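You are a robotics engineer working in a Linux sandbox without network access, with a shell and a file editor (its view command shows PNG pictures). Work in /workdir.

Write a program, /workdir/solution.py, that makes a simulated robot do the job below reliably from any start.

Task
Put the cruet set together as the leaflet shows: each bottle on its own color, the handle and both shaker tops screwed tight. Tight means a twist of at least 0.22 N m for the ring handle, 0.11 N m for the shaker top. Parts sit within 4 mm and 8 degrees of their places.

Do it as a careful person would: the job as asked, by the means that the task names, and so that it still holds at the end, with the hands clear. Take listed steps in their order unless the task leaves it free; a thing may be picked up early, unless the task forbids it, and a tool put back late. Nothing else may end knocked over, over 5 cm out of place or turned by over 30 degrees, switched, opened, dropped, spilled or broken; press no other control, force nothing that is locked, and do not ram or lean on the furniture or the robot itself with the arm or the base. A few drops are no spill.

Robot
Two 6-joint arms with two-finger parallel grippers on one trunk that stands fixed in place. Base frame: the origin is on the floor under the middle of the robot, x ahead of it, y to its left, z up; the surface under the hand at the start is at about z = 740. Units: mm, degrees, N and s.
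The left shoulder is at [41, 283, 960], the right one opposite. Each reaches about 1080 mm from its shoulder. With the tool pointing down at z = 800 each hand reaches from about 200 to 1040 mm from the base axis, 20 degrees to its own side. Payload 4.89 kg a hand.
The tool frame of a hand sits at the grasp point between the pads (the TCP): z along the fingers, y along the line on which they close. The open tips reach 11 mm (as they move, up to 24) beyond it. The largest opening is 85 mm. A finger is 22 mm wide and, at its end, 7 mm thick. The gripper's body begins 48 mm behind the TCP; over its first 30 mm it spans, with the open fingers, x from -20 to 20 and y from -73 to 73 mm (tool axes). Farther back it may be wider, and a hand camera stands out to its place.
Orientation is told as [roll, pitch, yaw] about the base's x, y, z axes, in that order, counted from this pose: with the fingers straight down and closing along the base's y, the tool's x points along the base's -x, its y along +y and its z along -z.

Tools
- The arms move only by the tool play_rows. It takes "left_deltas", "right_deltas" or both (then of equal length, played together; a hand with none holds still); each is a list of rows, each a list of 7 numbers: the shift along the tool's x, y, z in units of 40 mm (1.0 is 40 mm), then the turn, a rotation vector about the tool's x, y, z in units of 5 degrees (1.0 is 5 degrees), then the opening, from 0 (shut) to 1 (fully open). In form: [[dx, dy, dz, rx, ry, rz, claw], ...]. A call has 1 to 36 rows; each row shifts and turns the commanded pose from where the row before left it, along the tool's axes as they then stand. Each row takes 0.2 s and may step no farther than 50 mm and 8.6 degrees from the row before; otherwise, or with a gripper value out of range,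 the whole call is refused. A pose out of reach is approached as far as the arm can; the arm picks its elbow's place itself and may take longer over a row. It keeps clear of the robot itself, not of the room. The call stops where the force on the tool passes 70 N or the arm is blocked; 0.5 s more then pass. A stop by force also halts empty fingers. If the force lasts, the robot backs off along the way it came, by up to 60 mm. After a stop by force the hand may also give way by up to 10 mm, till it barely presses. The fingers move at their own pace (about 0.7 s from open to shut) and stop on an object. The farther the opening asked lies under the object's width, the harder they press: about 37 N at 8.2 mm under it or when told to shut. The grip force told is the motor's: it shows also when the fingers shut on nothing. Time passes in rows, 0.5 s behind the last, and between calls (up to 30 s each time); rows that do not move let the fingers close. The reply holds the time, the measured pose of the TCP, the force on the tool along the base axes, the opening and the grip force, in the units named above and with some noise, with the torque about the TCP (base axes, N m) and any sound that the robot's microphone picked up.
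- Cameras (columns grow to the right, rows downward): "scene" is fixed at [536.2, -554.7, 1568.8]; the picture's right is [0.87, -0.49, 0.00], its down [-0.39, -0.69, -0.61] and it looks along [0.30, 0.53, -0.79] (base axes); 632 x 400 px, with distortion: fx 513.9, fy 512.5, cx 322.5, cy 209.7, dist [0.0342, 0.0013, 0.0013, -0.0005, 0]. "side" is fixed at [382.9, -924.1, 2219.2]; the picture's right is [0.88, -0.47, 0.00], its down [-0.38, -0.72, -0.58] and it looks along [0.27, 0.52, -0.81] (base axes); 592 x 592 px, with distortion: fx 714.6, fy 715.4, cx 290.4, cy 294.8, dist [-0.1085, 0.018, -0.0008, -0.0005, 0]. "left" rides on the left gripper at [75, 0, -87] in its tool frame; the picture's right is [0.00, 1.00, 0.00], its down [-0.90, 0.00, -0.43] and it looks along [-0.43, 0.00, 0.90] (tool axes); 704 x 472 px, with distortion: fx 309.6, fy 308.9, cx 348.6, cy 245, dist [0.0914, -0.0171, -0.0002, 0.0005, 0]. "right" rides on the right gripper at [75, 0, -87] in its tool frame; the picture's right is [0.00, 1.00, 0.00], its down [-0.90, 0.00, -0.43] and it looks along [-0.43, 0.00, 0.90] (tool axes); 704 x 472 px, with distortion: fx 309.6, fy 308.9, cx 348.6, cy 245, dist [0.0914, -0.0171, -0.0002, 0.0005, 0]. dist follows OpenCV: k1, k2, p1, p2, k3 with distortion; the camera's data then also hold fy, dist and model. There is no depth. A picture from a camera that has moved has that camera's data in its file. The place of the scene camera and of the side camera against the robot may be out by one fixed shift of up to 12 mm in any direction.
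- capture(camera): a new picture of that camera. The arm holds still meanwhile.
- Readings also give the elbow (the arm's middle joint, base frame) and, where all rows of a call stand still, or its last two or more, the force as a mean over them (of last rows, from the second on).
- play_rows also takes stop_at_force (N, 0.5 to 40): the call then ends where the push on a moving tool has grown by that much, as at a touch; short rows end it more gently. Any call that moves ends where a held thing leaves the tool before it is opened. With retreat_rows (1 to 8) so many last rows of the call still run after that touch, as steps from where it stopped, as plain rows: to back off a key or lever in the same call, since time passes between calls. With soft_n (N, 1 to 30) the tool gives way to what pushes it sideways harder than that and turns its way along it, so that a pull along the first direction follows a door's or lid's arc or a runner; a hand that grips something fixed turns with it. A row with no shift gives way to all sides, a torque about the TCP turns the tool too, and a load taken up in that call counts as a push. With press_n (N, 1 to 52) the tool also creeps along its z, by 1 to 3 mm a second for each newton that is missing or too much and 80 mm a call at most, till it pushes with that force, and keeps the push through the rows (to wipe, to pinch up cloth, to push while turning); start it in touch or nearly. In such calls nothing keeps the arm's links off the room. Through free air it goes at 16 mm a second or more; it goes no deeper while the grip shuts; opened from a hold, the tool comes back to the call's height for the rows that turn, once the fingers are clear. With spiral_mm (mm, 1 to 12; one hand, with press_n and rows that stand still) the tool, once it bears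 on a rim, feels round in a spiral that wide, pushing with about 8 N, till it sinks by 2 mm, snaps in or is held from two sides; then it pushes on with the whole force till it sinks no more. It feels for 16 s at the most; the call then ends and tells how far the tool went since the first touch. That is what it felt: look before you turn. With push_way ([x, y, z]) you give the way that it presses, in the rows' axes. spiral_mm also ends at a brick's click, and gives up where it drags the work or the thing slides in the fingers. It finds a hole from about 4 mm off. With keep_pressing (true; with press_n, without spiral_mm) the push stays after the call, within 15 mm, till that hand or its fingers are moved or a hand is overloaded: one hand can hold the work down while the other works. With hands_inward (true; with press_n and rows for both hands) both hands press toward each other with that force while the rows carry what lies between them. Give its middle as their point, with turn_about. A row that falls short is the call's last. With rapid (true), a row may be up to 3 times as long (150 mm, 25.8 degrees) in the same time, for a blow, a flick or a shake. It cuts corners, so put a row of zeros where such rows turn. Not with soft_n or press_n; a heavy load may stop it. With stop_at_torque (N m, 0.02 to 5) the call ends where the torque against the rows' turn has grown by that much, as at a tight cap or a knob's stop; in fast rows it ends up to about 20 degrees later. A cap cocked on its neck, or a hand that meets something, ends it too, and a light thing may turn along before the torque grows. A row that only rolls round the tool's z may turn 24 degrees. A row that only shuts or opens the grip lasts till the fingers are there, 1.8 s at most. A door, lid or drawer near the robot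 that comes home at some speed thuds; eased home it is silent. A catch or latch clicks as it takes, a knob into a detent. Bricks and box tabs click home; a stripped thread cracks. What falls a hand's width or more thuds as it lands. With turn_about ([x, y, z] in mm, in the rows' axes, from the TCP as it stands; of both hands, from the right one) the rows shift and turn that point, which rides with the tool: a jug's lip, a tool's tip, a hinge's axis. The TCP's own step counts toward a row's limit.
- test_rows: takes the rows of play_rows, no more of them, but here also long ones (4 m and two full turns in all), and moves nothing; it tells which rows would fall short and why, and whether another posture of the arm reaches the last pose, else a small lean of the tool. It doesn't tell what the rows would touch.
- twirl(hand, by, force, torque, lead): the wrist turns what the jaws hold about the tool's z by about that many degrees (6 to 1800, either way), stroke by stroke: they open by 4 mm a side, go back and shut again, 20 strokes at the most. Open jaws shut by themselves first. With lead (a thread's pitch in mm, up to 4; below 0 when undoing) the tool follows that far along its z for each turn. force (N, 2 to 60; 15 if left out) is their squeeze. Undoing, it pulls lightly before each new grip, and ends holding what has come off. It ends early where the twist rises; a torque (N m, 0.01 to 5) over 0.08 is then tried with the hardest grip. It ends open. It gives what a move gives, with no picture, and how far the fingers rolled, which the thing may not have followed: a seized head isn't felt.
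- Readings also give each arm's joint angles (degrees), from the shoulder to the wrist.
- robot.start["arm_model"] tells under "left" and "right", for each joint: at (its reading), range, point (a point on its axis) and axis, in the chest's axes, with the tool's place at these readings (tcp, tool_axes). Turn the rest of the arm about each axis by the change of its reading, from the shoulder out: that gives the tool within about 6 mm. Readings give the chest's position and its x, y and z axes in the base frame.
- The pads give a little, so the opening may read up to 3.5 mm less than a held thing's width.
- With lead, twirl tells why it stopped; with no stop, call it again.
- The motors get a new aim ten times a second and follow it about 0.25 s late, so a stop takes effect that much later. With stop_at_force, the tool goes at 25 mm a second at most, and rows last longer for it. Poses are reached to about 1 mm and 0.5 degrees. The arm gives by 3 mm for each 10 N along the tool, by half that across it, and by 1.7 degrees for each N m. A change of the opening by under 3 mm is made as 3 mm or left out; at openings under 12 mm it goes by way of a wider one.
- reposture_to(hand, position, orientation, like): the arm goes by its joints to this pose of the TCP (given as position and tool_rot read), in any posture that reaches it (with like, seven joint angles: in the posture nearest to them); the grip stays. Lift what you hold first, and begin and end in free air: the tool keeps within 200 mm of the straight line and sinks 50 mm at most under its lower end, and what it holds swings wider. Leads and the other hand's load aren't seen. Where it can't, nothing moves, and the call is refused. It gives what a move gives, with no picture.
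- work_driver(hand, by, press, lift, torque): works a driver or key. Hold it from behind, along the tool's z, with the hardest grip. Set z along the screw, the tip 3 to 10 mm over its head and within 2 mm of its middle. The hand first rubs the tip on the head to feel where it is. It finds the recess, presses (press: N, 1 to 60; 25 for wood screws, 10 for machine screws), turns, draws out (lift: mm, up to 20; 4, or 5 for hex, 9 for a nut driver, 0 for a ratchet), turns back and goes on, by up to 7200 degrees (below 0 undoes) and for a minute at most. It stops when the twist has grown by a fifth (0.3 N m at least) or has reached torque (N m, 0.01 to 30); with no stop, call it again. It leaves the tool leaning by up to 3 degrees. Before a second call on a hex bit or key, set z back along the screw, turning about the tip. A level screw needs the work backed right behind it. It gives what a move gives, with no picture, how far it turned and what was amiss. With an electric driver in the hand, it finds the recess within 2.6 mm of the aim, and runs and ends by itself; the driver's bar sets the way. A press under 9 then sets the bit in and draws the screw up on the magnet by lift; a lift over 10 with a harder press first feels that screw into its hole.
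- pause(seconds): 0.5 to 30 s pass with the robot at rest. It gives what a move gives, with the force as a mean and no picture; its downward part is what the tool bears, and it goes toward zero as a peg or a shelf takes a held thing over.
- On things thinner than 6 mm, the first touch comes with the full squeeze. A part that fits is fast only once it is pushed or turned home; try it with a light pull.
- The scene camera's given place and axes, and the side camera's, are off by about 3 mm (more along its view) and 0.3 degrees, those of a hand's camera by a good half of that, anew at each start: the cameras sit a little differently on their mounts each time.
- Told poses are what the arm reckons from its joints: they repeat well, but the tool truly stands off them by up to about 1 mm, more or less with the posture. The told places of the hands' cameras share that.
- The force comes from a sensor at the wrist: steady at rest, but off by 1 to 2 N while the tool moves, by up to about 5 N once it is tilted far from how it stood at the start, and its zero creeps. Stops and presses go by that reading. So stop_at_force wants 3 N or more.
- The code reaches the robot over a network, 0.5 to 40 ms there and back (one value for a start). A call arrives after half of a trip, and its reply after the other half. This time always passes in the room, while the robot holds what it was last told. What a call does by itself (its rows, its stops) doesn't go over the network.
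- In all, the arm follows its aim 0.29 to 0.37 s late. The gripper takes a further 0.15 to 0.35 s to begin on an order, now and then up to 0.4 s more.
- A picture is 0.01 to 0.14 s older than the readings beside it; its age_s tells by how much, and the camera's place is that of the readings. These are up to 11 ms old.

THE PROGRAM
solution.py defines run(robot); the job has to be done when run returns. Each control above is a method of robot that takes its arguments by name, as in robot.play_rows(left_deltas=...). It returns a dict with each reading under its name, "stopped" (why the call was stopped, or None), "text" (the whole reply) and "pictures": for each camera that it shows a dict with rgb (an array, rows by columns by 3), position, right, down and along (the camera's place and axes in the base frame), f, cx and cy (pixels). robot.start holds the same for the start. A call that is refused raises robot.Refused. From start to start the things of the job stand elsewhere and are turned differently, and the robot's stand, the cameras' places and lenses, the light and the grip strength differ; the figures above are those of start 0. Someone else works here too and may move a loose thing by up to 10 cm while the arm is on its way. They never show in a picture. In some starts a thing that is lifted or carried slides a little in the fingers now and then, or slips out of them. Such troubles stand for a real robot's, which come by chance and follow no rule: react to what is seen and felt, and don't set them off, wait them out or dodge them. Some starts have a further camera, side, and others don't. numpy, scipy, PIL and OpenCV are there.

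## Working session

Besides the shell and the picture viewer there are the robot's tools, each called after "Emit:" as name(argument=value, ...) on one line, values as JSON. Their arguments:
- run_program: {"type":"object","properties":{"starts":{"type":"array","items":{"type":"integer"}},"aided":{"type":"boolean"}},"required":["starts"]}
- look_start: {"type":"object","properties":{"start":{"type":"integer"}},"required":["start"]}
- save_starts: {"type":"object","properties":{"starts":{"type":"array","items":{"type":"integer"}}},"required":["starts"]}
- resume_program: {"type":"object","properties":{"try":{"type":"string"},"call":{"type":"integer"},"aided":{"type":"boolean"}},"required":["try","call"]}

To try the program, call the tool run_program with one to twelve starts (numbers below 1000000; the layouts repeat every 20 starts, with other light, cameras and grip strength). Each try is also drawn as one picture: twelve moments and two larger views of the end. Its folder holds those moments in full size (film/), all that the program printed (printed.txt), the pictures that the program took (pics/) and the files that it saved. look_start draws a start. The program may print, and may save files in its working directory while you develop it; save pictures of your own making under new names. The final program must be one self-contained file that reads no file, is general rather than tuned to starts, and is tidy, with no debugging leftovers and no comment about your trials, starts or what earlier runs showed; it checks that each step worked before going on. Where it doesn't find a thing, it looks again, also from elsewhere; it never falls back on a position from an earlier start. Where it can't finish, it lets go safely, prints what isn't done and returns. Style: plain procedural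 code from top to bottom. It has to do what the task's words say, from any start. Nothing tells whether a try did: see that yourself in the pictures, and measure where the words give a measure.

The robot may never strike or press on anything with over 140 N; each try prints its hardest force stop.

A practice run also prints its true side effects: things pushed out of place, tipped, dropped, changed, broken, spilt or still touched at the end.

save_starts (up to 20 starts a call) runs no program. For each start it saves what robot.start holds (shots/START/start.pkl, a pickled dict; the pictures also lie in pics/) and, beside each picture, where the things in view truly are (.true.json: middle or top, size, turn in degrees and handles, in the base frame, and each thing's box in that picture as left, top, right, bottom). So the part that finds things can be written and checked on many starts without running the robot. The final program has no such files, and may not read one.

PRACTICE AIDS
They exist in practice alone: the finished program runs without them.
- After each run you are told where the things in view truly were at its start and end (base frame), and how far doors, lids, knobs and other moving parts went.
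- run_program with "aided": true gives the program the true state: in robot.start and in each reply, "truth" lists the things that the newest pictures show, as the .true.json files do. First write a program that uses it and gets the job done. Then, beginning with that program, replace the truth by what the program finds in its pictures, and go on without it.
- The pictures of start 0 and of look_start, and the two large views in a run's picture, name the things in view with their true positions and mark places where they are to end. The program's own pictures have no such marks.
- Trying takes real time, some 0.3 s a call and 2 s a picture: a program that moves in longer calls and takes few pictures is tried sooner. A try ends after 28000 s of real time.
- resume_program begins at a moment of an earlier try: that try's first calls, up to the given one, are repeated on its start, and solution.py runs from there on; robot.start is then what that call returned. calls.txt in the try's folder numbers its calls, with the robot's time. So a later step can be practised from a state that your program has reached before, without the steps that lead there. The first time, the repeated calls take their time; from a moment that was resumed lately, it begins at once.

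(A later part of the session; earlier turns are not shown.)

```bash
cd /workdir; cat src/d_handling.py
```

```text
# ---------------------------------------------------------------- picking up and putting down

# A grip: its height on the part, the lowest height for the finger tips, how far the tips may pass the gripped
# point, the part's width there, and the directions in which the jaws may close. A part is fitted by its first grip.
ANY_WAY = range(0, 360, 15)
LOW_GRIPS = [(34, 1.5, 13, 36, SQUARE_ON), (14, 1.5, 13, 36, SQUARE_ON)]
GRIPS = {"base": [(61, 51.5, 9.5, 10.2, SQUARE_ON)],
         "frame": [(14, 5.5, 8.5, 25, ANY_WAY)],
         "handle": [(70, 50, 20, 8, (0, 180)), (11, 1.5, 9, 24, ANY_WAY)],
         **dict.fromkeys(("pepper", "salt"), [(57, 46, 11, 36, SQUARE_ON)] + LOW_GRIPS),
         **dict.fromkeys(("vinegar", "oil"), [(69, 56, 13, 36, SQUARE_ON)] + LOW_GRIPS),
         "top": [(12, 1.5, 6, 29, ANY_WAY)],
         "stopper": [(30, 16, 7.4, 21, ANY_WAY)]}
STAND_OFF, PUSH = 85, 60


def grip_depth(pose, pad, lowest, width):
    """How far the tips can pass the gripped point, given in the pose of the pads on the part."""
    tool = pose @ pad
    floor = pose[2, 3] + lowest if lean(pose) < 30 else TABLE + 1.5
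    if tool[2, 2] > -0.6:
        return -1
    return (tool[2, 3] - floor - 11 * abs(tool[2, 0]) - (width / 2 + 7) * abs(tool[2, 1])) / -tool[2, 2]


def strain(hand, tool):
    """A cost for slanted, far or wound-up poses."""
    far = np.linalg.norm(tool[:2, 3] - shoulder_of(hand)[:2])
    return 0.12 * (180 - lean(tool)) + 0.004 * far + 0.006 * abs(spin_of(hand, tool))


def crowding(hand, tool, width, points):
    """A cost for coming close to other things on the way in or out along the fingers."""
    least = min(room(hand, tool @ shift(0, 0, -back), width, points) for back in (0, 25, 50))
    if least < 2 or table_room(tool, width) < 0:
        return math.inf
    return max(0, 14 - least) ** 2 / 12


def plan_grasp(name, goals, pose=None, grip=None, square=False, sweep=0):
    """The best way to take a part from its pose to one of the goals, or None.

    With square, the fingers lie along its axis; with sweep, they can roll that far either way at the goal."""
    pose = place[name] if pose is None else pose
    height, lowest, deepest, width, ways = grip or GRIPS[kind_of(name)][name == "handle" and lean(pose) > 30]
    in_stand = goals[0][2, 3] > TABLE + 10 and lean(goals[0]) < 10
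    floors = TABLE, goals[0][2, 3] + max(lowest, height - deepest) - 3 if in_stand else TABLE
    points = obstacles(name)
    near = [np.r_[points[:1], points[(np.linalg.norm(points[:, :2] - at[:2, 3], axis=1) < 420)
                                     & (points[:, 2] > floor)]] for at, floor in zip((pose, goals[0]), floors)]
    options = []
    for way in ways:
        axes = shift(0, 0, height) @ turn(0, 0, way)
        for slant in (0,) if square else range(-136, 137, 8):
            for aside in (0, -6, 6) if name in BOTTLES and abs(slant) < 10 else (0,):
                pad = axes @ turn(0, slant, 0) @ DOWN @ shift(aside, 0, 0)
                depth = min(grip_depth(pose, pad, lowest, width), deepest)
                for hand in HANDS:
                    tool = pose @ pad @ shift(0, 0, depth - tip_reach(width))
                    if depth > 0.5 and reachable(hand, tool, tool @ shift(0, 0, -STAND_OFF), shift(0, 0, 30) @ tool):
                        cost = strain(hand, tool) + 0.1 * abs(aside) + (hand != link["hand"])
                        options.append((cost, hand, axes, pad, depth, tool))
    best = {"cost": math.inf}
    for cost, hand, axes, pad, depth, tool in sorted(options, key=lambda option: option[0]):
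        if cost + 2 > best["cost"]:
            break
        squeeze, margin = min((crowding(hand, tool, width + m, near[0]) + (20 - m) / 3, m) for m in (20, 10))
        for goal in goals:
            reach = min(depth, grip_depth(goal, pad, lowest, width))
            hold = pad @ shift(0, 0, reach - tip_reach(width))
            end = goal @ hold
            total = cost + squeeze + strain(hand, end) + max(0, 3 - reach)
            ends = [end @ turn(0, 0, sweep), end @ turn(0, 0, -sweep)] if sweep else [end]
            above = shift(0, 0, 100 if in_stand else 60) @ end, end @ shift(0, 0, -STAND_OFF)
            if reach > 0.5 and total < best["cost"] and reachable(hand, *ends, *above):
                total += max(crowding(hand, end, width + 8, near[1]) for end in ends)
                if total < best["cost"]:
                    best = {"cost": total, "hand": hand, "name": name, "hold": hold, "axes": axes, "goal": goal,
                            "width": width, "open": width + margin}
    return best if "hand" in best else None


def holding(grasp):
    return abs(reading(grasp["hand"], "gripper_width") - grasp["width"] + 0.8) < 3.5 and claw[grasp["hand"]] == 0


def pick_up(grasp):
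    """Look at the part from close by, grip it and lift it. False if that didn't work."""
    hand, name, hold = grasp["hand"], grasp["name"], grasp["hold"]
    use(hand)
    link["hand"], claw[hand], expected = hand, grasp["open"], place[name]
    travel(hand, expected @ hold @ shift(0, 0, -STAND_OFF))
    if not look_at(hand, name):
        return False
    tool = place[name] @ hold
    if gap(expected, place[name]) > 6 or angle(expected, place[name]) > 8 or not reachable(hand, tool):
        return False
    settle(hand, tool @ shift(0, 0, 30 - STAND_OFF))
    if not move(hand, tool, stride=10, stop_at_force=8):
        settle(hand, tool)
        jaws(hand, 0)
        if holding(grasp) and not rise(hand, 22, stride=8) and holding(grasp):
            return True
    let_go(hand, grasp["open"])
    lose(name, place[name][:3, 3])
    return False


def let_go(hand, width):
    """Open the jaws and draw back along the fingers."""
    jaws(hand, width)
    move(hand, raised(hand, aim[hand] @ shift(0, 0, -STAND_OFF), 0), stride=20)


def carry(grasp, above):
    """Bring the held part over its goal. False if it was lost or stopped on the way."""
    hand, name = grasp["hand"], grasp["name"]
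    stopped = travel(hand, shift(0, 0, above) @ grasp["goal"] @ grasp["hold"], (name, inverse(grasp["hold"])))
    return not stopped and holding(grasp)


def touch_down(grasp, goal, above, force):
    """Lower the part from above a goal till it touches. Returns how high it then is over the goal."""
    hand, tool = grasp["hand"], goal @ grasp["hold"]
    if not settle(hand, shift(0, 0, above) @ tool):
        move(hand, shift(0, 0, -8) @ tool, stride=4, stop_at_force=force)
    return measured(hand)[2, 3] - tool[2, 3]


def put_down(grasp):
    """Set the held part on the table at its goal, or elsewhere if something is in the way there."""
    hand, name, done = grasp["hand"], grasp["name"], False
    for attempt in range(3):
        if attempt:
            table["clutter"] = np.r_[table["clutter"], [[*grasp["goal"][:2, 3], TABLE + 10]]]
            rise(hand, 30)
            aim_at_table(grasp)
        if holding(grasp) and carry(grasp, 25):
            look_in_hand(snap(hand), grasp)
            done = touch_down(grasp, grasp["goal"], 14, 8 if name == "base" else 3) < 6 and holding(grasp)
        if done or not holding(grasp):
            break
    if done:
        note(name, grasp["goal"])
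    else:
        lose(name, aim[hand][:3, 3])
    let_go(hand, grasp["width"] + 14)
    return done


def aim_at_table(grasp):
    """Change the goal to a free spot near the hand."""
    spot = free_spot(grasp["name"], {grasp["hand"]: 720}, aim[grasp["hand"]][:2, 3])
    goal = grasp["goal"].copy()
    goal[:2, 3] = spot
    goal[2, 3] += TABLE - cloud_of(grasp["name"], goal)[:, 2].min()
    grasp["goal"] = goal


def free_spot(name, within, near):
    """A place on the table for a part, with room round it, that the hands in within reach from straight above."""
    spots = np.mgrid[540:860:10.0, -480:481:10.0].reshape(2, -1).T
    points = obstacles(name)
    size = np.linalg.norm(MODELS[kind_of(name)]["cloud"][:, :2], axis=1).max()
    space = cKDTree(points[:, :2]).query(spots)[0] - size
    tall = cKDTree(points[(points[:, 2] > TABLE + 45) | (points[:, 2] == 0), :2]).query(spots)[0] - size
    away = {hand: np.linalg.norm(spots - shoulder_of(hand)[:2], axis=1) for hand in HANDS}
    far = np.max([away[hand] - reach for hand, reach in within.items()], axis=0)
    barred = (space < 8) | (margin_at(spots) < size + 15) | (np.minimum(*away.values()) > 780)
    cost = (np.linalg.norm(spots - near, axis=1) / 100 + np.maximum(0, far) / 10
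            + np.maximum(0, 45 - space) / 4 + np.maximum(0, 85 - tall) / 15 + 100 * barred)
    return spots[np.argmin(cost)]


def spot_goals(name, hand, rest):
    spot = free_spot(name, {hand: 780, nearest_hands(place["base"][:2, 3])[0]: 720}, place[name][:2, 3])
    return [shift(*spot, TABLE) @ turn(0, 0, yaw) @ rest for yaw in range(0, 360, 30)]


def plan_setting_out(name):
    """A grasp that stands a part up within easy reach, or else lays it there so that it can be stood up next."""
    rests, rolls = rest_poses(name), range(0, 360, 30) if lean(place[name]) > 120 else [0]
    for grip in GRIPS[name] if name in BOTTLES else [None]:
        for hand in nearest_hands(place[name][:2, 3]):
            standing = spot_goals(name, hand, rests[0])
            grasp = plan_grasp(name, standing, grip=grip)
            if not grasp and rests[1:]:
                lying = [goal @ turn(0, 0, roll) for goal in spot_goals(name, hand, rests[1])
                         if plan_grasp(name, standing, goal) for roll in rolls]
                grasp = lying and plan_grasp(name, lying, grip=grip)
            if grasp:
                return grasp
    return None


def plan_push(name):
    """A hand, its tool's pose just behind a part, and the shift by which it pushes the part toward more room."""
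    points, cloud = obstacles(name), cloud_of(name, place[name])
    tree, middle, headings = cKDTree(points[:, :2]), cloud.mean(axis=0), []
    for yaw in range(0, 360, 10):
        way = turn(0, 0, yaw)[:3, 0]
        spaces = [tree.query((cloud + length * way)[:, :2])[0].min() for length in np.linspace(0, PUSH, 6)]
        if min(spaces) > min(spaces[0], 6) - 2 and margin_at((middle + PUSH * way)[:2]) > 70:
            in_line = np.linalg.norm(np.cross(cloud - middle, way)[:, 2:], axis=1) < 10
            headings.append((spaces[-1], yaw, way, ((cloud[in_line] - middle) @ way).min()))
    for _, yaw, way, back in sorted(headings, key=lambda heading: -heading[0]):
        options = []
        for hand, backward, sideways, spin in product(HANDS, (0, 20, 40), (0, -20, 20, -40, 40), (0, 180)):
            tool = turn(0, 0, yaw) @ turn(sideways, -backward, 0) @ DOWN @ turn(0, 0, spin)
            tool[:3, 3] = middle + (back - 17) * way - tip_reach(0) * tool[:3, 2]
            tool[2, 3] += 3 - table_room(tool, 0)
            path = [shift(*length * way) @ tool for length in np.linspace(0, PUSH + 6, 4)]
            if reachable(hand, *path, *(pose @ shift(0, 0, -STAND_OFF) for pose in path)):
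                if room(hand, tool, 0, cloud) > 3:
                    cost = strain(hand, tool) + max(crowding(hand, pose, 0, points) for pose in path)
                    options.append((cost, hand, tool, (PUSH + 6) * way))
        best = min(options, key=lambda option: option[0], default=[math.inf])
        if best[0] < math.inf:
            return best[1:]
    return None


def push_clear(name):
    """With the shut finger tips, push a part away from what keeps the fingers from getting round it."""
    plan, spot = plan_push(name), place[name][:3, 3]
    if plan:
        hand, tool, way = plan
        use(hand)
        link["hand"], claw[hand], spot = hand, 0.0, spot + way
        travel(hand, tool @ shift(0, 0, -STAND_OFF))
        settle(hand, tool @ shift(0, 0, 30 - STAND_OFF))
        if not move(hand, tool, stride=10, stop_at_force=8):
            move(hand, shift(*way) @ tool, stride=5, stop_at_force=8)
        move(hand, shift(*-0.08 * way) @ aim[hand] @ shift(0, 0, -STAND_OFF), stride=15)
    lose(name, spot)
    return plan is not None


def set_out(name):
    """Bring a part a step nearer to standing free and within easy reach. False if there is no way to.

    The two ends of a lying top look much alike, so it is looked at afresh once it has been moved."""
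    grasp, unsure = plan_setting_out(name), kind_of(name) == "top" and 30 < lean(place[name]) < 150
    if grasp and pick_up(grasp) and put_down(grasp) and unsure:
        lose(name, place[name][:3, 3])
    return bool(grasp) or push_clear(name)
```

```bash
cd /workdir; cat src/a_shapes.py src/b_motion.py
```

```text
"""Assemble the cruet set: base, frame, ring handle, bottles, shaker tops, stoppers.

Lengths are mm, angles degrees, forces N, twists N m. A pose is a 4 x 4 matrix.
A part's own frame has its origin in the middle of its foot and z along its axis.
"""
import math
from itertools import product

import cv2
import numpy as np
from scipy import ndimage
from scipy.spatial import cKDTree
from scipy.spatial.transform import Rotation

TABLE = 740.0
HANDS = {"left": 1, "right": -1}
BOTTLES = ("pepper", "salt", "vinegar", "oil")
SMALL = ("top1", "top2", "stopper1", "stopper2")
PARTS = ("base", "frame", "handle") + BOTTLES + SMALL
POCKETS = {"pepper": (34, -34), "salt": (-34, -34), "vinegar": (34, 34), "oil": (-34, 34)}
COLOURS = {"pepper": "blue", "salt": "white", "vinegar": "red", "oil": "green"}
HEIGHTS = {"pepper": 78, "salt": 78, "vinegar": 100, "oil": 100}
SQUARE_ON = (0, 90, 180, 270)
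POCKET_FLOOR, FRAME_SEAT, POST_TOP, HANDLE_SEAT, PIN_TOP, CORK = 12, 50, 67, 71, 84, 14

link = {}      # the robot and its latest reading
aim = {}       # hand -> commanded pose of its tool
claw = {}      # hand -> commanded opening
place = {}     # thing -> its pose as last seen
fitted = []    # parts that sit in the stand
missed = {}    # part -> where it was when it went missing
table = {"clutter": np.zeros((1, 3)), "margin": np.zeros((1, 1))}     # its colour, its extent, other things on it


# ---------------------------------------------------------------- poses

def shift(x, y, z):
    pose = np.eye(4)
    pose[:3, 3] = x, y, z
    return pose


def turn(x, y, z):
    pose = np.eye(4)
    pose[:3, :3] = Rotation.from_rotvec([x, y, z], degrees=True).as_matrix()
    return pose


def inverse(pose):
    return np.linalg.inv(pose)


def apply(pose, points):
    return points @ pose[:3, :3].T + pose[:3, 3]


def unit(v):
    return v / np.maximum(np.linalg.norm(v, axis=-1, keepdims=True), 1e-9)


def turn_of(pose):
    return Rotation.from_matrix(pose[:3, :3]).as_rotvec(degrees=True)


def gap(a, b):
    return np.linalg.norm(a[:3, 3] - b[:3, 3])


def angle(a, b):
    return np.linalg.norm(turn_of(inverse(a) @ b))


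def lean(pose):
    return math.degrees(math.acos(np.clip(pose[2, 2], -1, 1)))


def kind_of(name):
    return name.rstrip("12")


# ---------------------------------------------------------------- shapes of the parts
# A shape is a list of skins. A skin is a series of closed outlines, from the
# underside round the outside to the top, with a colour for each band between them.

def circle(radius, z, apart=0.0):
    """A circle, or with its quarters set apart, a square with round corners."""
    a = (np.arange(24) + 0.5) * np.pi / 12
    ways = np.c_[np.cos(a), np.sin(a)]
    return np.c_[1.005 * radius * ways + apart * np.sign(ways), np.full(24, z)]


def oblong(half, z, cut=0.01, at=(0, 0)):
    x, y = np.broadcast_to(half, 2)
    side = np.array([(x, cut - y), (x, y - cut), (x - cut, y), (cut - x, y)])
    return np.c_[np.r_[side, -side] + at, np.full(8, z)]


def skin(outlines, colours):
    return np.array(outlines), [colours] * (len(outlines) - 1) if isinstance(colours, str) else colours


def turned(profile, colours):
    return skin([circle(r + 0.01, z) for r, z in profile], colours)


def base_shape():
    skins = [skin([oblong(68, 0, 15), oblong(70, 0, 16), oblong(70, 17, 16), oblong(54, 17, 1)], "steel"),
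             turned([(15, 17), (13, 17), (7.5, 26), (7.5, 44), (12, 46), (12, 50), (0, 50)], "steel"),
             skin([oblong(5, 50), oblong(5, POST_TOP), oblong(0.1, POST_TOP)], "steel"),
             turned([(2.7, POST_TOP), (2.7, PIN_TOP), (0, PIN_TOP)], "steel")]
    for name, at in POCKETS.items():
        pocket = [oblong(half, z, at=at) for half, z in ((34, 17), (19.4, 17), (19.4, 12), (17, 12), (0.1, 12))]
        skins.append(skin(pocket, ["steel"] * 3 + [COLOURS[name]]))
    return skins


def frame_shape():
    skins = [skin([oblong(62, 0, 11), oblong(63.9, 0, 12), oblong(63.9, 4, 12), oblong(54, 4, 1)], "steel"),
             turned([(12.2, 4), (12.2, 21), (8, 21)], "steel"),
             skin([oblong(8, 21), oblong(5.6, 21), oblong(5.6, 0)], ["steel", "dark"])]
    for at in POCKETS.values():
        skins.append(skin([oblong(28.5, 4, at=28.5 * np.sign(at)), oblong(19.6, 4, at=at),
                           oblong(19.6, 0, at=at), oblong(21, 0, at=at)], "steel"))
    return skins


def handle_shape():
    ring = [apply(shift(0, 0, 62.2) @ turn(90, 0, 0), circle(16.5 + 3.8 * math.cos(a), 3.8 * math.sin(a)))
            for a in np.arange(-6, 8) * np.pi / 6]
    return [turned([(0, 0), (3.2, 0), (12, 0), (12, 16.3), (5.2, 22.3), (5.2, 45)], ["dark"] + ["steel"] * 4),
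            skin(ring, "steel")]


def bottle_shape(name):
    top, colour = HEIGHTS[name], COLOURS[name]
    neck = [(10.7, 65.7), (10.7, 76.6), (9.7, top), (8, top)] if top < 90 else [(10.5, 81.3), (10.5, top), (5.8, top)]
    shoulder = neck[0][1]
    body = [circle(2.2 * math.cos(a) + 0.01, (2.2 if k < 4 else shoulder - 2.2) + 2.2 * math.sin(a), 15.6)
            for k, a in enumerate(np.radians([-90, -60, -30, 0, 0, 30, 60, 90]))]
    return [skin([circle(0, 0)] + body + [circle(0, shoulder)], colour),
            turned(neck + [(0, top)], [colour] * (len(neck) - 1) + ["dark"])]


SHAPES = {
    "base": base_shape(),
    "frame": frame_shape(),
    "handle": handle_shape(),
    **{name: bottle_shape(name) for name in BOTTLES},
    "top": [turned([(0, 16), (11.2, 16), (11.2, 0), (14.4, 0), (14.4, 16.3), (9.1, 22), (0, 22)],
                   ["grey"] * 2 + ["steel"] * 4)],
    "stopper": [turned([(0, 0), (5.2, 0), (5.2, CORK), (10.3, CORK), (10.3, 17.5), (5, 21.5), (10.35, 25.2),
                        (10.35, 36.2), (6, 39.6), (3, 40.9), (0, 41.2)], ["wood"] * 2 + ["steel"] * 8)],
    "holder": [skin([oblong((45, 22), 0), oblong((45, 22), 22), oblong(0.1, 22)], "wood")],
}


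def make_model(skins):
    """Triangles, surface points with their normals and colours, and edges of a shape."""
    triangles, surface, edges = [], [], []
    for outlines, colours in skins:
        after = np.roll(outlines, -1, axis=1)
        normals = unit(np.cross(after[1:] - outlines[:-1], outlines[1:] - after[:-1]))
        for j, colour in enumerate(colours):
            for i in range(outlines.shape[1]):
                a, b, c, d = outlines[j, i], after[j, i], after[j + 1, i], outlines[j + 1, i]
                wide = max(np.linalg.norm(b - a), np.linalg.norm(c - d))
                edges.append((a, d, normals[j, i], normals[j, i - 1], {colour}))
                if wide < 0.1:
                    continue
                triangles += [(a, b, c), (a, c, d)]
                if j:
                    edges.append((a, b, normals[j, i], normals[j - 1, i], {colour, colours[j - 1]}))
                for v in spread(np.linalg.norm(d - a), 4):
                    p, q = a + v * (d - a), b + v * (c - b)
                    surface += [(p + u * (q - p), normals[j, i], colour) for u in spread(np.linalg.norm(q - p), 4)]
    marks = [(a + u * (b - a), unit(b - a), m, n, len(paints) > 1 or m @ n < 0.83, paints == {"steel"},
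              length / len(spread(length, 2.5)))
             for a, b, m, n, paints in edges for length in [np.linalg.norm(b - a)] if length > 0.5
             for u in spread(length, 2.5) if len(paints) > 1 or m @ n < 0.9999]
    model = dict(zip(("points", "normals", "colours"), map(np.array, zip(*surface))))
    model.update(zip(("edge", "along", "left", "right", "sharp", "shiny", "length"), map(np.array, zip(*marks))))
    model["triangles"] = np.array(triangles)
    cloud = np.r_[model["points"], model["edge"][model["sharp"]]]
    model["cloud"] = cloud[np.unique(np.round(cloud / 3.5), axis=0, return_index=True)[1]]
    return model


def spread(length, spacing):
    count = max(1, round(length / spacing))
    return (np.arange(count) + 0.5) / count


MODELS = {kind: make_model(skins) for kind, skins in SHAPES.items()}


def cloud_of(name, pose):
    return apply(pose, MODELS[kind_of(name)]["cloud"])


def obstacles(*but):
    """Points on all things but these. While the stand is missing, it counts as being all round its last place."""
    clouds = [cloud_of(name, pose) for name, pose in place.items() if name not in but]
    if "base" in missed:
        block = np.mgrid[-190:191:19, -190:191:19, 0:161:20].reshape(3, -1).T
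        clouds.append(block[np.linalg.norm(block[:, :2], axis=1) < 190] + (*missed["base"], TABLE))
    return np.vstack([table["clutter"]] + clouds)


# ---------------------------------------------------------------- the arms

UPPER_ARM, FOREARM, WRIST_ASIDE, WRIST_LINK, WRIST_TO_TCP = 425, 392, 134, 100, 242
DOWN = np.diag([-1.0, 1.0, -1.0, 1.0])


def shoulder_of(hand):
    return np.array([60.0, 420.0 * HANDS[hand], 960.0])


def nearest_hands(spot):
    return sorted(HANDS, key=lambda hand: np.linalg.norm(spot - shoulder_of(hand)[:2]))


def wrist_of(hand, position, axis):
    """The wrist's middle, the normal of the arm's plane and the way of the wrist's link."""
    wrist = position - WRIST_TO_TCP * axis
    x, y, _ = wrist - shoulder_of(hand)
    heading = math.atan2(y, x) + math.asin(HANDS[hand] * WRIST_ASIDE / max(math.hypot(x, y), WRIST_ASIDE))
    normal = np.array([-math.sin(heading), math.cos(heading), 0])
    return wrist, normal, unit(np.cross(axis, normal))


def spin_of(hand, tool):
    """How far the last joint is turned in this pose."""
    _, _, way = wrist_of(hand, tool[:3, 3], tool[:3, 2])
    return math.degrees(math.atan2(way @ -tool[:3, 1], way @ -tool[:3, 0]))


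def tool_pose(hand, position, axis, spin):
    _, _, way = wrist_of(hand, position, axis)
    pose = shift(*position)
    pose[:3, :3] = np.c_[-way, np.cross(way, axis), axis]
    return pose @ turn(0, 0, -spin)


def arm_points(hand, tool):
    """Wrist, wrist link's end, forearm's end and elbow; None where the pose is out of reach."""
    wrist, normal, way = wrist_of(hand, tool[:3, 3], tool[:3, 2])
    knee = wrist - WRIST_LINK * way
    end = knee + HANDS[hand] * WRIST_ASIDE * normal
    span = end - shoulder_of(hand)
    length = np.linalg.norm(span)
    at_other_arm = np.linalg.norm(wrist - shoulder_of(hand) * [1, -1, 1]) < 400
    if not 260 < length < UPPER_ARM + FOREARM - 14 or abs(spin_of(hand, tool)) > 169 or at_other_arm:
        return None
    ahead = (length ** 2 + UPPER_ARM ** 2 - FOREARM ** 2) / (2 * length)
    up = math.sqrt(UPPER_ARM ** 2 - ahead ** 2)
    return wrist, knee, end, shoulder_of(hand) + (ahead * span + up * np.cross(span, normal)) / length


def reachable(hand, *tools):
    return all(arm_points(hand, tool) is not None for tool in tools)


def tip_reach(width):
    """How far the finger tips stand beyond the TCP at this opening."""
    return math.sqrt(57.15 ** 2 - (width / 2 - 5.1) ** 2) - 32.85


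def gripper_boxes(width):
    """Lower and upper corners of the boxes that make up the gripper's half on the +y side."""
    y, z = width / 2, tip_reach(width)
    return np.array([[(-11, y, z - 38), (11, y + 7, z)],
                     [(-11, y, z - 46), (11, y + 13, z - 6)],
                     [(-14, y + 3, z - 60), (14, y + 22, z - 30)],
                     [(-14, y + 3, z - 64), (14, y + 31, z - 39)],
                     [(-20, 0, -100), (20, max(61, y + 31), -40)],
                     [(-40, 0, -200), (40, 43, -78)],
                     [(30, 0, -124), (88, 25, -80)],
                     [(88, 0, -124), (101, 25, -98)],
                     [(-57, 0, -126), (-30, 19, -83)]])


def table_room(tool, width):
    low, high = gripper_boxes(width).transpose(1, 0, 2)
    up = tool[2, :3] * [1, -np.sign(tool[2, 1]), 1]
    heights = tool[2, 3] - TABLE + np.minimum(low * up, high * up).sum(axis=1)
    return min(heights[:2].min(), heights[2:].min() - 8)


def room(hand, tool, width, points):
    """The least distance of gripper and forearm from the points."""
    local = apply(inverse(tool), points)
    local[:, 1] = np.abs(local[:, 1])
    local = local[(np.abs(local[:, 0]) < 140) & (local[:, 1] < 115) & (local[:, 2] < 65)]
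    least = 40.0
    for low, high in gripper_boxes(width):
        beyond = np.maximum(np.maximum(low - local, local - high), 0)
        least = min(least, np.sqrt((beyond ** 2).sum(axis=1).min(initial=1e4)))
    joints = [tool[:3, 3] - 150 * tool[:3, 2], *(arm_points(hand, tool) or ())]
    for a, b in zip(joints, joints[1:]):
        if min(a[2], b[2]) < points[:, 2].max() + 110:
            share = np.clip((points - a) @ (b - a) / ((b - a) @ (b - a)), 0, 1)
            least = min(least, np.linalg.norm(points - a - share[:, None] * (b - a), axis=1).min() - 68,
                        min(a[2], b[2]) - TABLE - 68)
    return least


# ---------------------------------------------------------------- moving

def reading(hand, what):
    return link["reading"][f"{hand}_{what}"]


def measured(hand):
    pose = shift(*reading(hand, "position"))
    pose[:3, :3] = Rotation.from_euler("xyz", reading(hand, "tool_rot"), degrees=True).as_matrix()
    return pose @ DOWN


def play(hand, poses, **options):
    """Lead the tool through these poses, a row each. True if it was stopped or fell short."""
    for first in range(0, len(poses), 36):
        rows = []
        for pose in poses[first:first + 36]:
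            step = inverse(aim[hand]) @ pose
            rows.append([float(v) for v in (*step[:3, 3] / 40, *turn_of(step) / 5, claw[hand] / 85)])
            aim[hand] = pose
        link["reading"] = link["robot"].play_rows(**{f"{hand}_deltas": rows}, **options)
        stopped = link["reading"]["stopped"] or "out of reach" in link["reading"]["text"]
        if stopped or "press_n" in options:
            aim[hand] = measured(hand)
        if stopped:
            return True
    return False


def blend(hand, a, b, share):
    """A pose between a and b; the last joint turns evenly, so it never winds past its end."""
    position, axis = ((1 - share) * a[:3, k] + share * b[:3, k] for k in (3, 2))
    if angle(a, b) < 20:
        pose = a @ turn(*share * turn_of(inverse(a) @ b))
        pose[:3, 3] = position
        return pose
    return tool_pose(hand, position, unit(axis), (1 - share) * spin_of(hand, a) + share * spin_of(hand, b))


def leg(hand, a, b, stride):
    count = max(1, math.ceil(gap(a, b) / stride), math.ceil(angle(a, b) / 8))
    while True:
        poses = [a] + [blend(hand, a, b, (i + 1) / count) for i in range(count)]
        if max(map(angle, poses, poses[1:])) < 8.2:
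            return poses[1:]
        count += 1 + count // 4


def move(hand, *goals, stride=40, **options):
    stops = [aim[hand], *goals]
    return play(hand, [pose for a, b in zip(stops, goals) for pose in leg(hand, a, b, stride)], **options)


def rise(hand, height, stride=20, **options):
    return move(hand, shift(0, 0, height) @ aim[hand], stride=stride, **options)


def settle(hand, goal):
    """Go to a pose in free air and take out what the readings show to be left over."""
    stopped = move(hand, goal, stride=15)
    for _ in range(3):
        if stopped or (gap(measured(hand), goal) < 0.3 and angle(measured(hand), goal) < 0.3):
            break
        aim[hand] = measured(hand)
        stopped = move(hand, goal)
    return stopped


def jaws(hand, width):
    claw[hand] = float(np.clip(width, 0, 85))
    play(hand, [aim[hand]])
    return reading(hand, "gripper_width")


def raised(hand, tool, level):
    """The pose brought up to this level, and toward or away from the shoulder as far as the reach asks."""
    high = shift(0, 0, max(0, level - tool[2, 3])) @ tool
    inward, spin = unit((shoulder_of(hand) - high[:3, 3]) * [1, 1, 0]), np.clip(spin_of(hand, tool), -165, 165)
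    for length, way in product(range(0, 250, 8), (1, -1)):
        pose = tool_pose(hand, high[:3, 3] + way * length * inward, tool[:3, 2], spin) if length else high
        if reachable(hand, pose):
            return pose
    return high


def travel(hand, goal, load=None):
    """Go up, across and down to a pose, high enough to clear all things. load: (part, its pose in the hand)."""
    points = obstacles(*(load or ())[:1])
    tree, width = cKDTree(points), reading(hand, "gripper_width")

    def clear(tool):
        if load:
            cloud = cloud_of(load[0], tool @ load[1])[::3]
            if cloud[:, 2].min() < TABLE + 18 or tree.query(cloud, distance_upper_bound=20)[0].min() < 20:
                return False
        return room(hand, tool, max(width, claw[hand]), points) > 18

    start = aim[hand]
    lowest = max(min(start[2, 3], goal[2, 3]), 0 if load else TABLE + 150)
    for level in np.arange(lowest, TABLE + 340, 15).tolist() or [lowest]:
        over = raised(hand, start, level), raised(hand, goal, level)
        if all(map(clear, [over[0]] + leg(hand, *over, 20))):
            break
    return move(hand, *over, goal, stride=25 if load else 45)


def park(hand):
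    spot = shift(420, 520 * HANDS[hand], 1020) @ DOWN
    if gap(aim[hand], spot) > 20:
        travel(hand, spot)


def use(hand):
    """Make room for this hand by parking the other one."""
    park("left" if hand == "right" else "right")
```

```bash
cd /workdir; cat src/c1_fit.py src/c2_find.py
```

```text
# ---------------------------------------------------------------- fitting shapes to pictures

mount = {hand: np.eye(4) for hand in HANDS}     # correction to the told place of each hand's camera
BOX_FACES = [(0, 1, 3), (0, 3, 2), (4, 6, 7), (4, 7, 5), (0, 4, 5), (0, 5, 1),
             (2, 3, 7), (2, 7, 6), (0, 2, 6), (0, 6, 4), (1, 5, 7), (1, 7, 3)]


def make_view(hand, picture):
    """A picture freed of distortion, with its camera and the fingers that stand in it."""
    lens = np.array([[picture["f"], 0, picture["cx"] - 0.5], [0, picture["fy"], picture["cy"] - 0.5], [0, 0, 1]])
    rgb = np.asarray(picture["rgb"], np.float32)
    maps = cv2.initUndistortRectifyMap(lens, np.array(picture["dist"]), None, lens, rgb.shape[1::-1], cv2.CV_32FC1)
    camera = shift(*picture["position"])
    camera[:3, :3] = Rotation.from_matrix(np.c_[picture["right"], picture["down"], picture["along"]]).as_matrix()
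    tool, boxes = measured(hand), gripper_boxes(reading(hand, "gripper_width"))[:5] + [[-1, 0, -1], [1, 1, 1]]
    corners = [np.array([(x, side * y, z) for x in box[:, 0] for y in box[:, 1] for z in np.maximum(box[:, 2], -62)])
               for box in boxes for side in (1, -1)]
    return {"hand": hand, "rgb": cv2.remap(rgb, *maps, cv2.INTER_CUBIC), "lens": lens, "told": camera, "tool": tool,
            "inside": cv2.erode(cv2.remap(np.ones(rgb.shape[:2], np.uint8), *maps, cv2.INTER_NEAREST),
                                np.ones((5, 5), np.uint8), borderValue=0),
            "fingers": apply(tool, np.vstack([box[np.array(BOX_FACES)] for box in corners]))}


def snap(hand):
    play(hand, [aim[hand]])
    return make_view(hand, link["robot"].capture(camera=hand)["pictures"][hand])


def camera_of(view):
    return view["told"] @ mount[view["hand"]]


def project(view, camera, points):
    rays = apply(inverse(camera), points) @ view["lens"].T
    return rays[..., :2] / np.maximum(rays[..., 2:], 5)


def sample(image, pixels):
    flat = np.clip(pixels, -50, 2000).astype(np.float32).reshape(len(pixels), -1, 2)
    values = cv2.remap(image, flat, None, cv2.INTER_LINEAR)
    return values.reshape(pixels.shape[:-1] + image.shape[2:])


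def in_sight(view, name, pose, points):
    """Which of these points of a part are neither hidden by anything nor out of the picture."""
    camera = camera_of(view)
    eye, rays = camera[:3, 3], unit(points - camera[:3, 3])
    solids = [view["fingers"]]
    for other, at in {**place, name: pose}.items():
        if name == "base" and other in fitted:
            at = pose @ inverse(place["base"]) @ at
        middle = at[:3, 3] - eye
        if np.linalg.norm(np.cross(rays[::8], middle), axis=1).min() < 110:
            solids.append(apply(at, MODELS[kind_of(other)]["triangles"]))
    corners = np.vstack(solids) - eye
    a, b, c = corners.transpose(1, 0, 2)
    size = np.einsum("ij,ij->i", a, np.cross(b, c))
    duals = (np.array([np.cross(b, c), np.cross(c, a), np.cross(a, b)]) / (size[:, None] + 1e-9))[:, abs(size) > 1]
    shares = duals.astype(np.float32) @ (points - eye - 1.5 * rays).T.astype(np.float32)
    hidden = ((shares.min(axis=0) > 0) & (shares.sum(axis=0) > 1)).any(axis=0)
    return ~hidden & (sample(view["inside"], project(view, camera, points)) > 0)


def outline_of(view, name, pose):
    """The edge points of a part that this view should show, with their normals in the picture and weights."""
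    model, camera = MODELS[kind_of(name)], camera_of(view)
    toward = unit(apply(inverse(pose), camera[:3, 3]) - model["edge"])
    left, right = ((toward * model[side]).sum(axis=1) for side in ("left", "right"))
    shown = np.flatnonzero((left * right < 0) | (model["sharp"] & (np.maximum(left, right) > 0.05)))
    shown = shown[in_sight(view, name, pose, apply(pose, model["edge"][shown]))]
    points = model["edge"][shown]
    along = (project(view, camera, apply(pose, points + 0.5 * model["along"][shown]))
             - project(view, camera, apply(pose, points - 0.5 * model["along"][shown])))
    weights = np.minimum(np.linalg.norm(along, axis=1) * model["length"][shown] / 4, 1)
    if name in SMALL and lean(pose) > 30:
        # Steel that mirrors the table hardly shows against it.
        skyward = [np.where(facing > 0, (2 * facing[:, None] * model[side] - toward) @ pose[2, :3], -1)
                   for facing, side in ((left, "left"), (right, "right"))]
        weights *= np.where(model["shiny"], np.clip(0.66 + 1.7 * np.maximum(*skyward), 0.15, 1), 1)[shown]
    return points, unit(along) @ np.array([[0, 1], [-1, 0]]), weights


def edge_peaks(view, pixels, normals, steps):
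    """Along each normal: how strong an edge lies at each step, and just where."""
    if "slopes" not in view:
        smooth = cv2.GaussianBlur(view["rgb"], (0, 0), 0.6)
        view["slopes"] = [cv2.Scharr(smooth, -1, dx, 1 - dx) / 32 for dx in (1, 0)]
    spots = pixels[:, None] + steps[:, None] * normals[:, None]
    gx, gy = (sample(slope, spots) for slope in view["slopes"])
    nx, ny = normals[:, 0, None, None], normals[:, 1, None, None]
    across, aslant = np.linalg.norm(gx * nx + gy * ny, axis=2), np.linalg.norm(gx * ny - gy * nx, axis=2)
    before, after = np.roll(across, 1, axis=1), np.roll(across, -1, axis=1)
    peak = (across > before) & (across >= after)
    peak[:, [0, -1]] = False
    strength = peak * across ** 2 / (across ** 2 + 4 * aslant ** 2 + 9 ** 2)
    return strength, steps + 0.5 * (before - after) / np.minimum(before + after - 2 * across, -1e-6)


def fit_edges(views, name, poses_at, spreads, widths=(2.0, 1.0, 0.7)):
    """Find the numbers (of these spreads round zero) for which poses_at(numbers, view), the poses of
    part and camera, lays the part's edges on those in the pictures. Returns them and the share that match."""
    spreads = np.array(spreads, float)
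    numbers = np.zeros(len(spreads))
    for round_, width in enumerate(widths):
        slopes, weights, strengths, offsets = [], [], [], []
        steps = np.arange(-24, 25.0) if round_ == 0 else np.arange(-6, 7.0)
        for view in views:
            points, normals, weight = outline_of(view, name, poses_at(numbers, view)[0])
            if len(points):
                pixels = [project(view, camera, apply(pose, points)) for pose, camera in
                          (poses_at(numbers + 0.01 * d, view) for d in np.r_[[0 * spreads], np.diag(spreads)])]
                slopes.append((100 * (np.array(pixels[1:]) - pixels[0]) * normals).sum(axis=2).T)
                strength, offset = edge_peaks(view, pixels[0], normals, steps)
                weights.append(weight), strengths.append(strength), offsets.append(offset)
        if sum(map(len, weights)) < 8:
            return numbers, 0.0
        slope, weight, strength, offset = map(np.concatenate, (slopes, weights, strengths, offsets))
        starts = np.zeros((1, len(spreads)))
        if round_ == 0:
            table = np.max([np.roll(strength, k, axis=1) * math.exp(-0.5 * (k / width) ** 2)
                            for k in range(-4, 5)], axis=0) * weight[:, None]
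            tries = np.r_[starts, np.random.default_rng(0).normal(size=(3000, len(spreads)))]
            cells = np.clip(np.rint(tries @ slope.T) + 24, 0, 48).astype(int)
            starts = tries[np.argsort(-table[np.arange(len(table)), cells].sum(axis=1))[:8]]
        results = []
        for change in starts:
            for blur in (width, width, 0.8 * width, 0.7 * width, 0.7 * width):
                miss = offset - (slope @ change)[:, None]
                match = strength * np.exp(-0.5 * (miss / blur) ** 2)
                best = np.arange(len(match)), match.argmax(axis=1)
                trust = weight * match[best]
                whole = numbers / spreads + change
                change = change + np.linalg.solve(slope.T @ (slope * trust[:, None]) + 2 * np.eye(len(spreads)),
                                                  slope.T @ (trust * miss[best]) - 2 * whole)
            results.append((trust.sum() - 0.5 * whole @ whole, trust.sum() / weight.sum(), change))
        _, share, change = max(results, key=lambda result: result[0])
        numbers = numbers + change * spreads
    return numbers, share


def refine(views, name, pose, spreads, axes=None):
    """Fit a part's pose. spreads: how unsure it is in shift and turn, along and about these axes."""
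    axes = shift(*apply(pose, MODELS[kind_of(name)]["cloud"].mean(axis=0))) if axes is None else axes
    free = np.flatnonzero(spreads)

    def moved(numbers):
        change = np.zeros(6)
        change[free] = numbers
        return axes @ shift(*change[:3]) @ turn(*change[3:]) @ inverse(axes) @ pose

    numbers, share = fit_edges(views, name, lambda numbers, view: (moved(numbers), camera_of(view)),
                               np.array(spreads)[free])
    return moved(numbers), share



# ---------------------------------------------------------------- finding things

# Logarithms of red over green, of green over blue and of brightness, less those of the table.
TINTS = {"table": (0, 0, 0), "steel": (-0.31, -0.2, 0.4), "blue": (-0.5, -0.52, -0.1),
         "green": (-0.62, 0.14, -0.2), "red": (0.42, -0.12, -0.1), "wood": (-0.14, 0.1, 0.55)}
CELL = 3.0
WHOLE_TABLE = (400, -720), (1200, 720)


def tints_of(view):
    logs = np.log(np.maximum(cv2.GaussianBlur(view["rgb"], (0, 0), 0.7), 0) + 10)
    return np.dstack([logs[..., 0] - logs[..., 1], logs[..., 1] - logs[..., 2], logs.mean(axis=2)])


def likeness(view, colour):
    """How much each pixel looks like this colour, from 0 to 1."""
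    if "likeness" not in view:
        tints = tints_of(view) - table[view["hand"]]
        distances = np.array([(((tints - tint) * [1, 1, 0.2]) ** 2).sum(axis=2) for tint in TINTS.values()])
        odds = np.exp((distances.min(axis=0) - distances) / 0.025)
        view["likeness"] = dict(zip(TINTS, (odds / odds.sum(axis=0)).astype(np.float32)))
    return view["likeness"].get(colour, view["likeness"]["steel"])


def open_pixels(view, things):
    """The pixels that show neither the fingers nor one of these things."""
    camera, covered = camera_of(view), np.zeros_like(view["inside"])
    solids = np.vstack([view["fingers"]] + [apply(place[name], MODELS[kind_of(name)]["triangles"]) for name in things])
    ahead = apply(inverse(camera), solids)[..., 2].min(axis=1) > 5
    for corners in project(view, camera, solids[ahead]):
        cv2.fillConvexPoly(covered, np.rint(corners).astype(np.int32), 1)
    return np.float32(view["inside"] > cv2.dilate(covered, np.ones((5, 5), np.uint8)))


def level_map(views, masks, area, colour, height):
    """For each cell of the area at this height: the share of the views that show this colour there."""
    (x, y), size = area[0], np.int32(np.subtract(area[1], area[0]) / CELL)
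    cells = np.array([[CELL, 0, x], [0, CELL, y], [0, 0, height], [0, 0, 1]])
    sums = 0
    for view, mask in zip(views, masks):
        to_pixels = view["lens"] @ (inverse(camera_of(view)) @ cells)[:3]
        ahead = to_pixels[2, 0] * np.arange(size[0]) + to_pixels[2, 1] * np.arange(size[1])[:, None] + to_pixels[2, 2]
        warped = cv2.warpPerspective(np.dstack([likeness(view, colour) * mask, mask]), to_pixels, size,
                                     flags=cv2.INTER_LINEAR | cv2.WARP_INVERSE_MAP)
        sums = sums + warped * np.float32((ahead > 5) * (300 / np.maximum(ahead, 150)))[..., None]
    return sums[..., 0] / (sums[..., 1] + 0.15)


def rest_poses(name):
    """The ways in which a thing can rest on the table, standing first."""
    others = {"handle": [shift(0, 0, 13.9) @ turn(97, 0, 0)],
              "top": [shift(0, 0, 14.5) @ turn(90, 0, 0), shift(0, 0, 22) @ turn(180, 0, 0)],
              "stopper": [shift(0, 0, 9) @ turn(87, 0, 0)],
              **dict.fromkeys(BOTTLES, [shift(0, 0, 18) @ turn(90, 0, 0)])}
    return [np.eye(4)] + others.get(kind_of(name), [])


def stencil(name, rest):
    """Points on a thing's upper side, which count for it, and points just round it, which count against it."""
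    model = MODELS[kind_of(name)]
    points, up = apply(rest, model["points"]), (model["normals"] @ rest[2, :3]) > 0.4
    tree = cKDTree(points[:, :2])
    up &= [z > points[near, 2].max() - 5 for z, near in zip(points[:, 2], tree.query_ball_point(points[:, :2], 2.5))]
    up &= model["colours"] != "dark"
    grid = np.mgrid[-110:110:2.0, -110:110:2.0].reshape(2, -1).T
    distance, nearest = cKDTree(points[up, :2]).query(grid)
    outside = tree.query(grid)[0]
    inner, outer = distance < 2.5, (outside > 4.5) & (outside < 9)
    used, levels = inner | outer, np.array([0.3, 1] if name in BOTTLES else [1])
    weights = (inner / inner.sum() - outer / outer.sum())[used] / len(levels)
    heights = 8 * np.round(np.outer(points[up][nearest[used], 2], levels).ravel() / 8)
    spots, colours, weights = (np.repeat(values, len(levels), axis=0) for values in
                               (grid[used], model["colours"][up][nearest[used]], weights))
    return spots, heights, colours, weights


def candidates(views, masks, area, name, rest):
    """The poses in the area where the colours fit a thing best, each with a score up to 1."""
    spots, heights, colours, weights = stencil(name, rest)
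    layers = [(chosen, level_map(views, masks, area, colour, TABLE + height))
              for height, colour in sorted(set(zip(heights, colours)))
              for chosen in [(heights == height) & (colours == colour)] if abs(weights[chosen]).sum() > 0.03]
    ground = level_map(views, masks, area, "table", TABLE)
    reach = math.ceil(np.linalg.norm(spots, axis=1).max() / CELL)
    best, best_yaw = np.zeros((2, *ground.shape))

    def summed(layer, chosen, yaw):
        cells = np.rint(spots[chosen] @ turn(0, 0, yaw)[:2, :2].T / CELL).astype(int) + reach
        kernel = np.zeros((2 * reach + 1,) * 2, np.float32)
        np.add.at(kernel, (cells[:, 1], cells[:, 0]), weights[chosen])
        return cv2.filter2D(layer, -1, kernel)

    for yaw in np.arange(0, 360, np.clip(120 / reach, 4, 20)):
        on_table = np.clip(-4 * summed(ground, weights < 0, yaw) - 0.6, 0, 1)
        score = on_table * sum(summed(layer, chosen, yaw) for chosen, layer in layers)
        best_yaw[score > best] = yaw
        best = np.maximum(best, score)
    rows, columns = np.nonzero((best == ndimage.maximum_filter(best, 9)) & (best > 0.12))
    peaks, scores = area[0] + CELL * np.c_[columns, rows], best[rows, columns]
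    return [(scores[k], shift(*peaks[k], TABLE) @ turn(0, 0, best_yaw[rows[k], columns[k]]) @ rest)
            for k in np.argsort(-scores * np.where(margin_at(peaks) < 30, 0.5, 1))[:4]]


def best_views(views, masks, name, pose, count=3):
    """The views that show most of a thing, and largest."""
    cloud = cloud_of(name, pose)
    worth = [sample(mask, project(view, camera_of(view), cloud)).mean() ** 2 / gap(camera_of(view), pose)
             for view, mask in zip(views, masks)]
    return [views[k] for k in np.argsort(worth)[::-1][:count] if worth[k] > 0.3 * max(worth)]


def confirm(views, name, pose):
    """Fit a roughly known pose to each view in turn. Returns their mean, and the share of matching edges."""
    if name in BOTTLES and lean(pose) < 30:
        fits = [refine(views[:1], name, pose @ turn(0, 0, yaw), [6, 6, 0, 0, 0, 8]) for yaw in (0, 30, 60)]
        pose = max(fits, key=lambda fit: fit[1])[0]
    fits = [refine([view], name, pose, [3, 3, 0, 0, 0, 5]) for view in views]
    poses, shares = map(np.array, zip(*fits))
    pose = poses[shares.argmax()].copy()
    pose[:3, 3] = np.average(poses[:, :3, 3], axis=0, weights=shares ** 2 + 1e-6)
    return pose, shares.mean()


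def confirm_closely(views, name, pose):
    """Fit a small part to all views at once, trying every heading if it lies on its side."""
    middle = shift(*cloud_of(name, pose).mean(axis=0))
    fits = [refine(views, name, middle @ turn(0, 0, yaw) @ inverse(middle) @ pose, [2.5, 2.5, 0, 0, 0, 8])
            for yaw in (range(0, 360, 20) if 30 < lean(pose) < 150 else [0])]
    return max(fits, key=lambda fit: fit[1])


def locate(views, area, name, judge=confirm, least=0.12):
    """The poses in the area that fit a thing well enough, apart from those already placed; the best first."""
    masks = [open_pixels(view, [other for other in place if name != "base" or other not in stand()]) for view in views]
    best, fits = least, []
    for rest in rest_poses(name) if views else ():
        for score, pose in candidates(views, masks, area, name, rest):
            score *= 0.85 if lean(rest) > 120 else 1
            if 0.75 * score > best:
                pose, share = judge(best_views(views, masks, name, pose), name, pose)
                fits.append((score * share, pose))
                best = max(best, score * share)
    return [pose for score, pose in sorted(fits, key=lambda fit: -fit[0]) if score > least]


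def stand():
    return ["base"] + fitted


def note(name, pose):
    """Keep a thing's pose. What is fitted goes along with the base."""
    if name == "base":
        place.update({part: pose @ inverse(place["base"]) @ place[part] for part in fitted})
    place[name] = pose
    missed.pop(name, None)


def cell_of(spots):
    return np.int32((spots - WHOLE_TABLE[0]) / CELL).T


def margin_at(spots):
    """How far these spots lie inside the table's edge."""
    columns, rows = cell_of(spots)
    height, width = table["margin"].shape
    return table["margin"][np.clip(rows, 0, height - 1), np.clip(columns, 0, width - 1)]


def learn_table_colour(views):
    ground = np.c_[np.mgrid[500:1000:20, -550:550:20].reshape(2, -1).T, np.full(25 * 55, TABLE)]
    tints = [sample(tints_of(view), pixels)[sample(open_pixels(view, []), pixels) > 0.9]
             for view in views for pixels in [project(view, camera_of(view), ground)]]
    table[views[0]["hand"]] = np.median(np.vstack(tints), axis=0)


def chart_table(views):
    """Map how far the table reaches, and heap obstacle points over the leaflet, which hides a notch at its back."""
    bare = level_map(views, [open_pixels(view, place) for view in views], WHOLE_TABLE, "table", TABLE)
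    for name, pose in place.items():
        footprint = cv2.convexHull(np.ascontiguousarray(cell_of(cloud_of(name, pose)[:, :2]).T))
        cv2.drawContours(bare, [footprint], 0, 1.0, thickness=12)
    patches = ndimage.label(ndimage.binary_opening(bare > 0.2, iterations=3))[0]
    extent = ndimage.binary_fill_holes(patches == np.bincount(patches[patches > 0]).argmax())
    extent = ndimage.binary_opening(extent, np.ones((25, 25)))
    inside, outside = (ndimage.distance_transform_edt(np.pad(extent, 1) == side) for side in (True, False))
    table["margin"] = CELL * (inside - outside)[1:-1, 1:-1]
    between = np.maximum.accumulate(extent, axis=0) & np.maximum.accumulate(extent[::-1], axis=0)[::-1]
    notch = ndimage.binary_opening(between & np.maximum.accumulate(extent, axis=1) & ~extent, np.ones((15, 15)))
    heights = np.minimum(3 * CELL * ndimage.distance_transform_edt(notch), 220)[::3, ::3]
    rows, columns = np.nonzero(heights)
    heap = np.c_[WHOLE_TABLE[0] + 3 * CELL * np.c_[columns, rows], TABLE + heights[rows, columns]]
    table["clutter"] = np.r_[np.zeros((1, 3)), heap]
```

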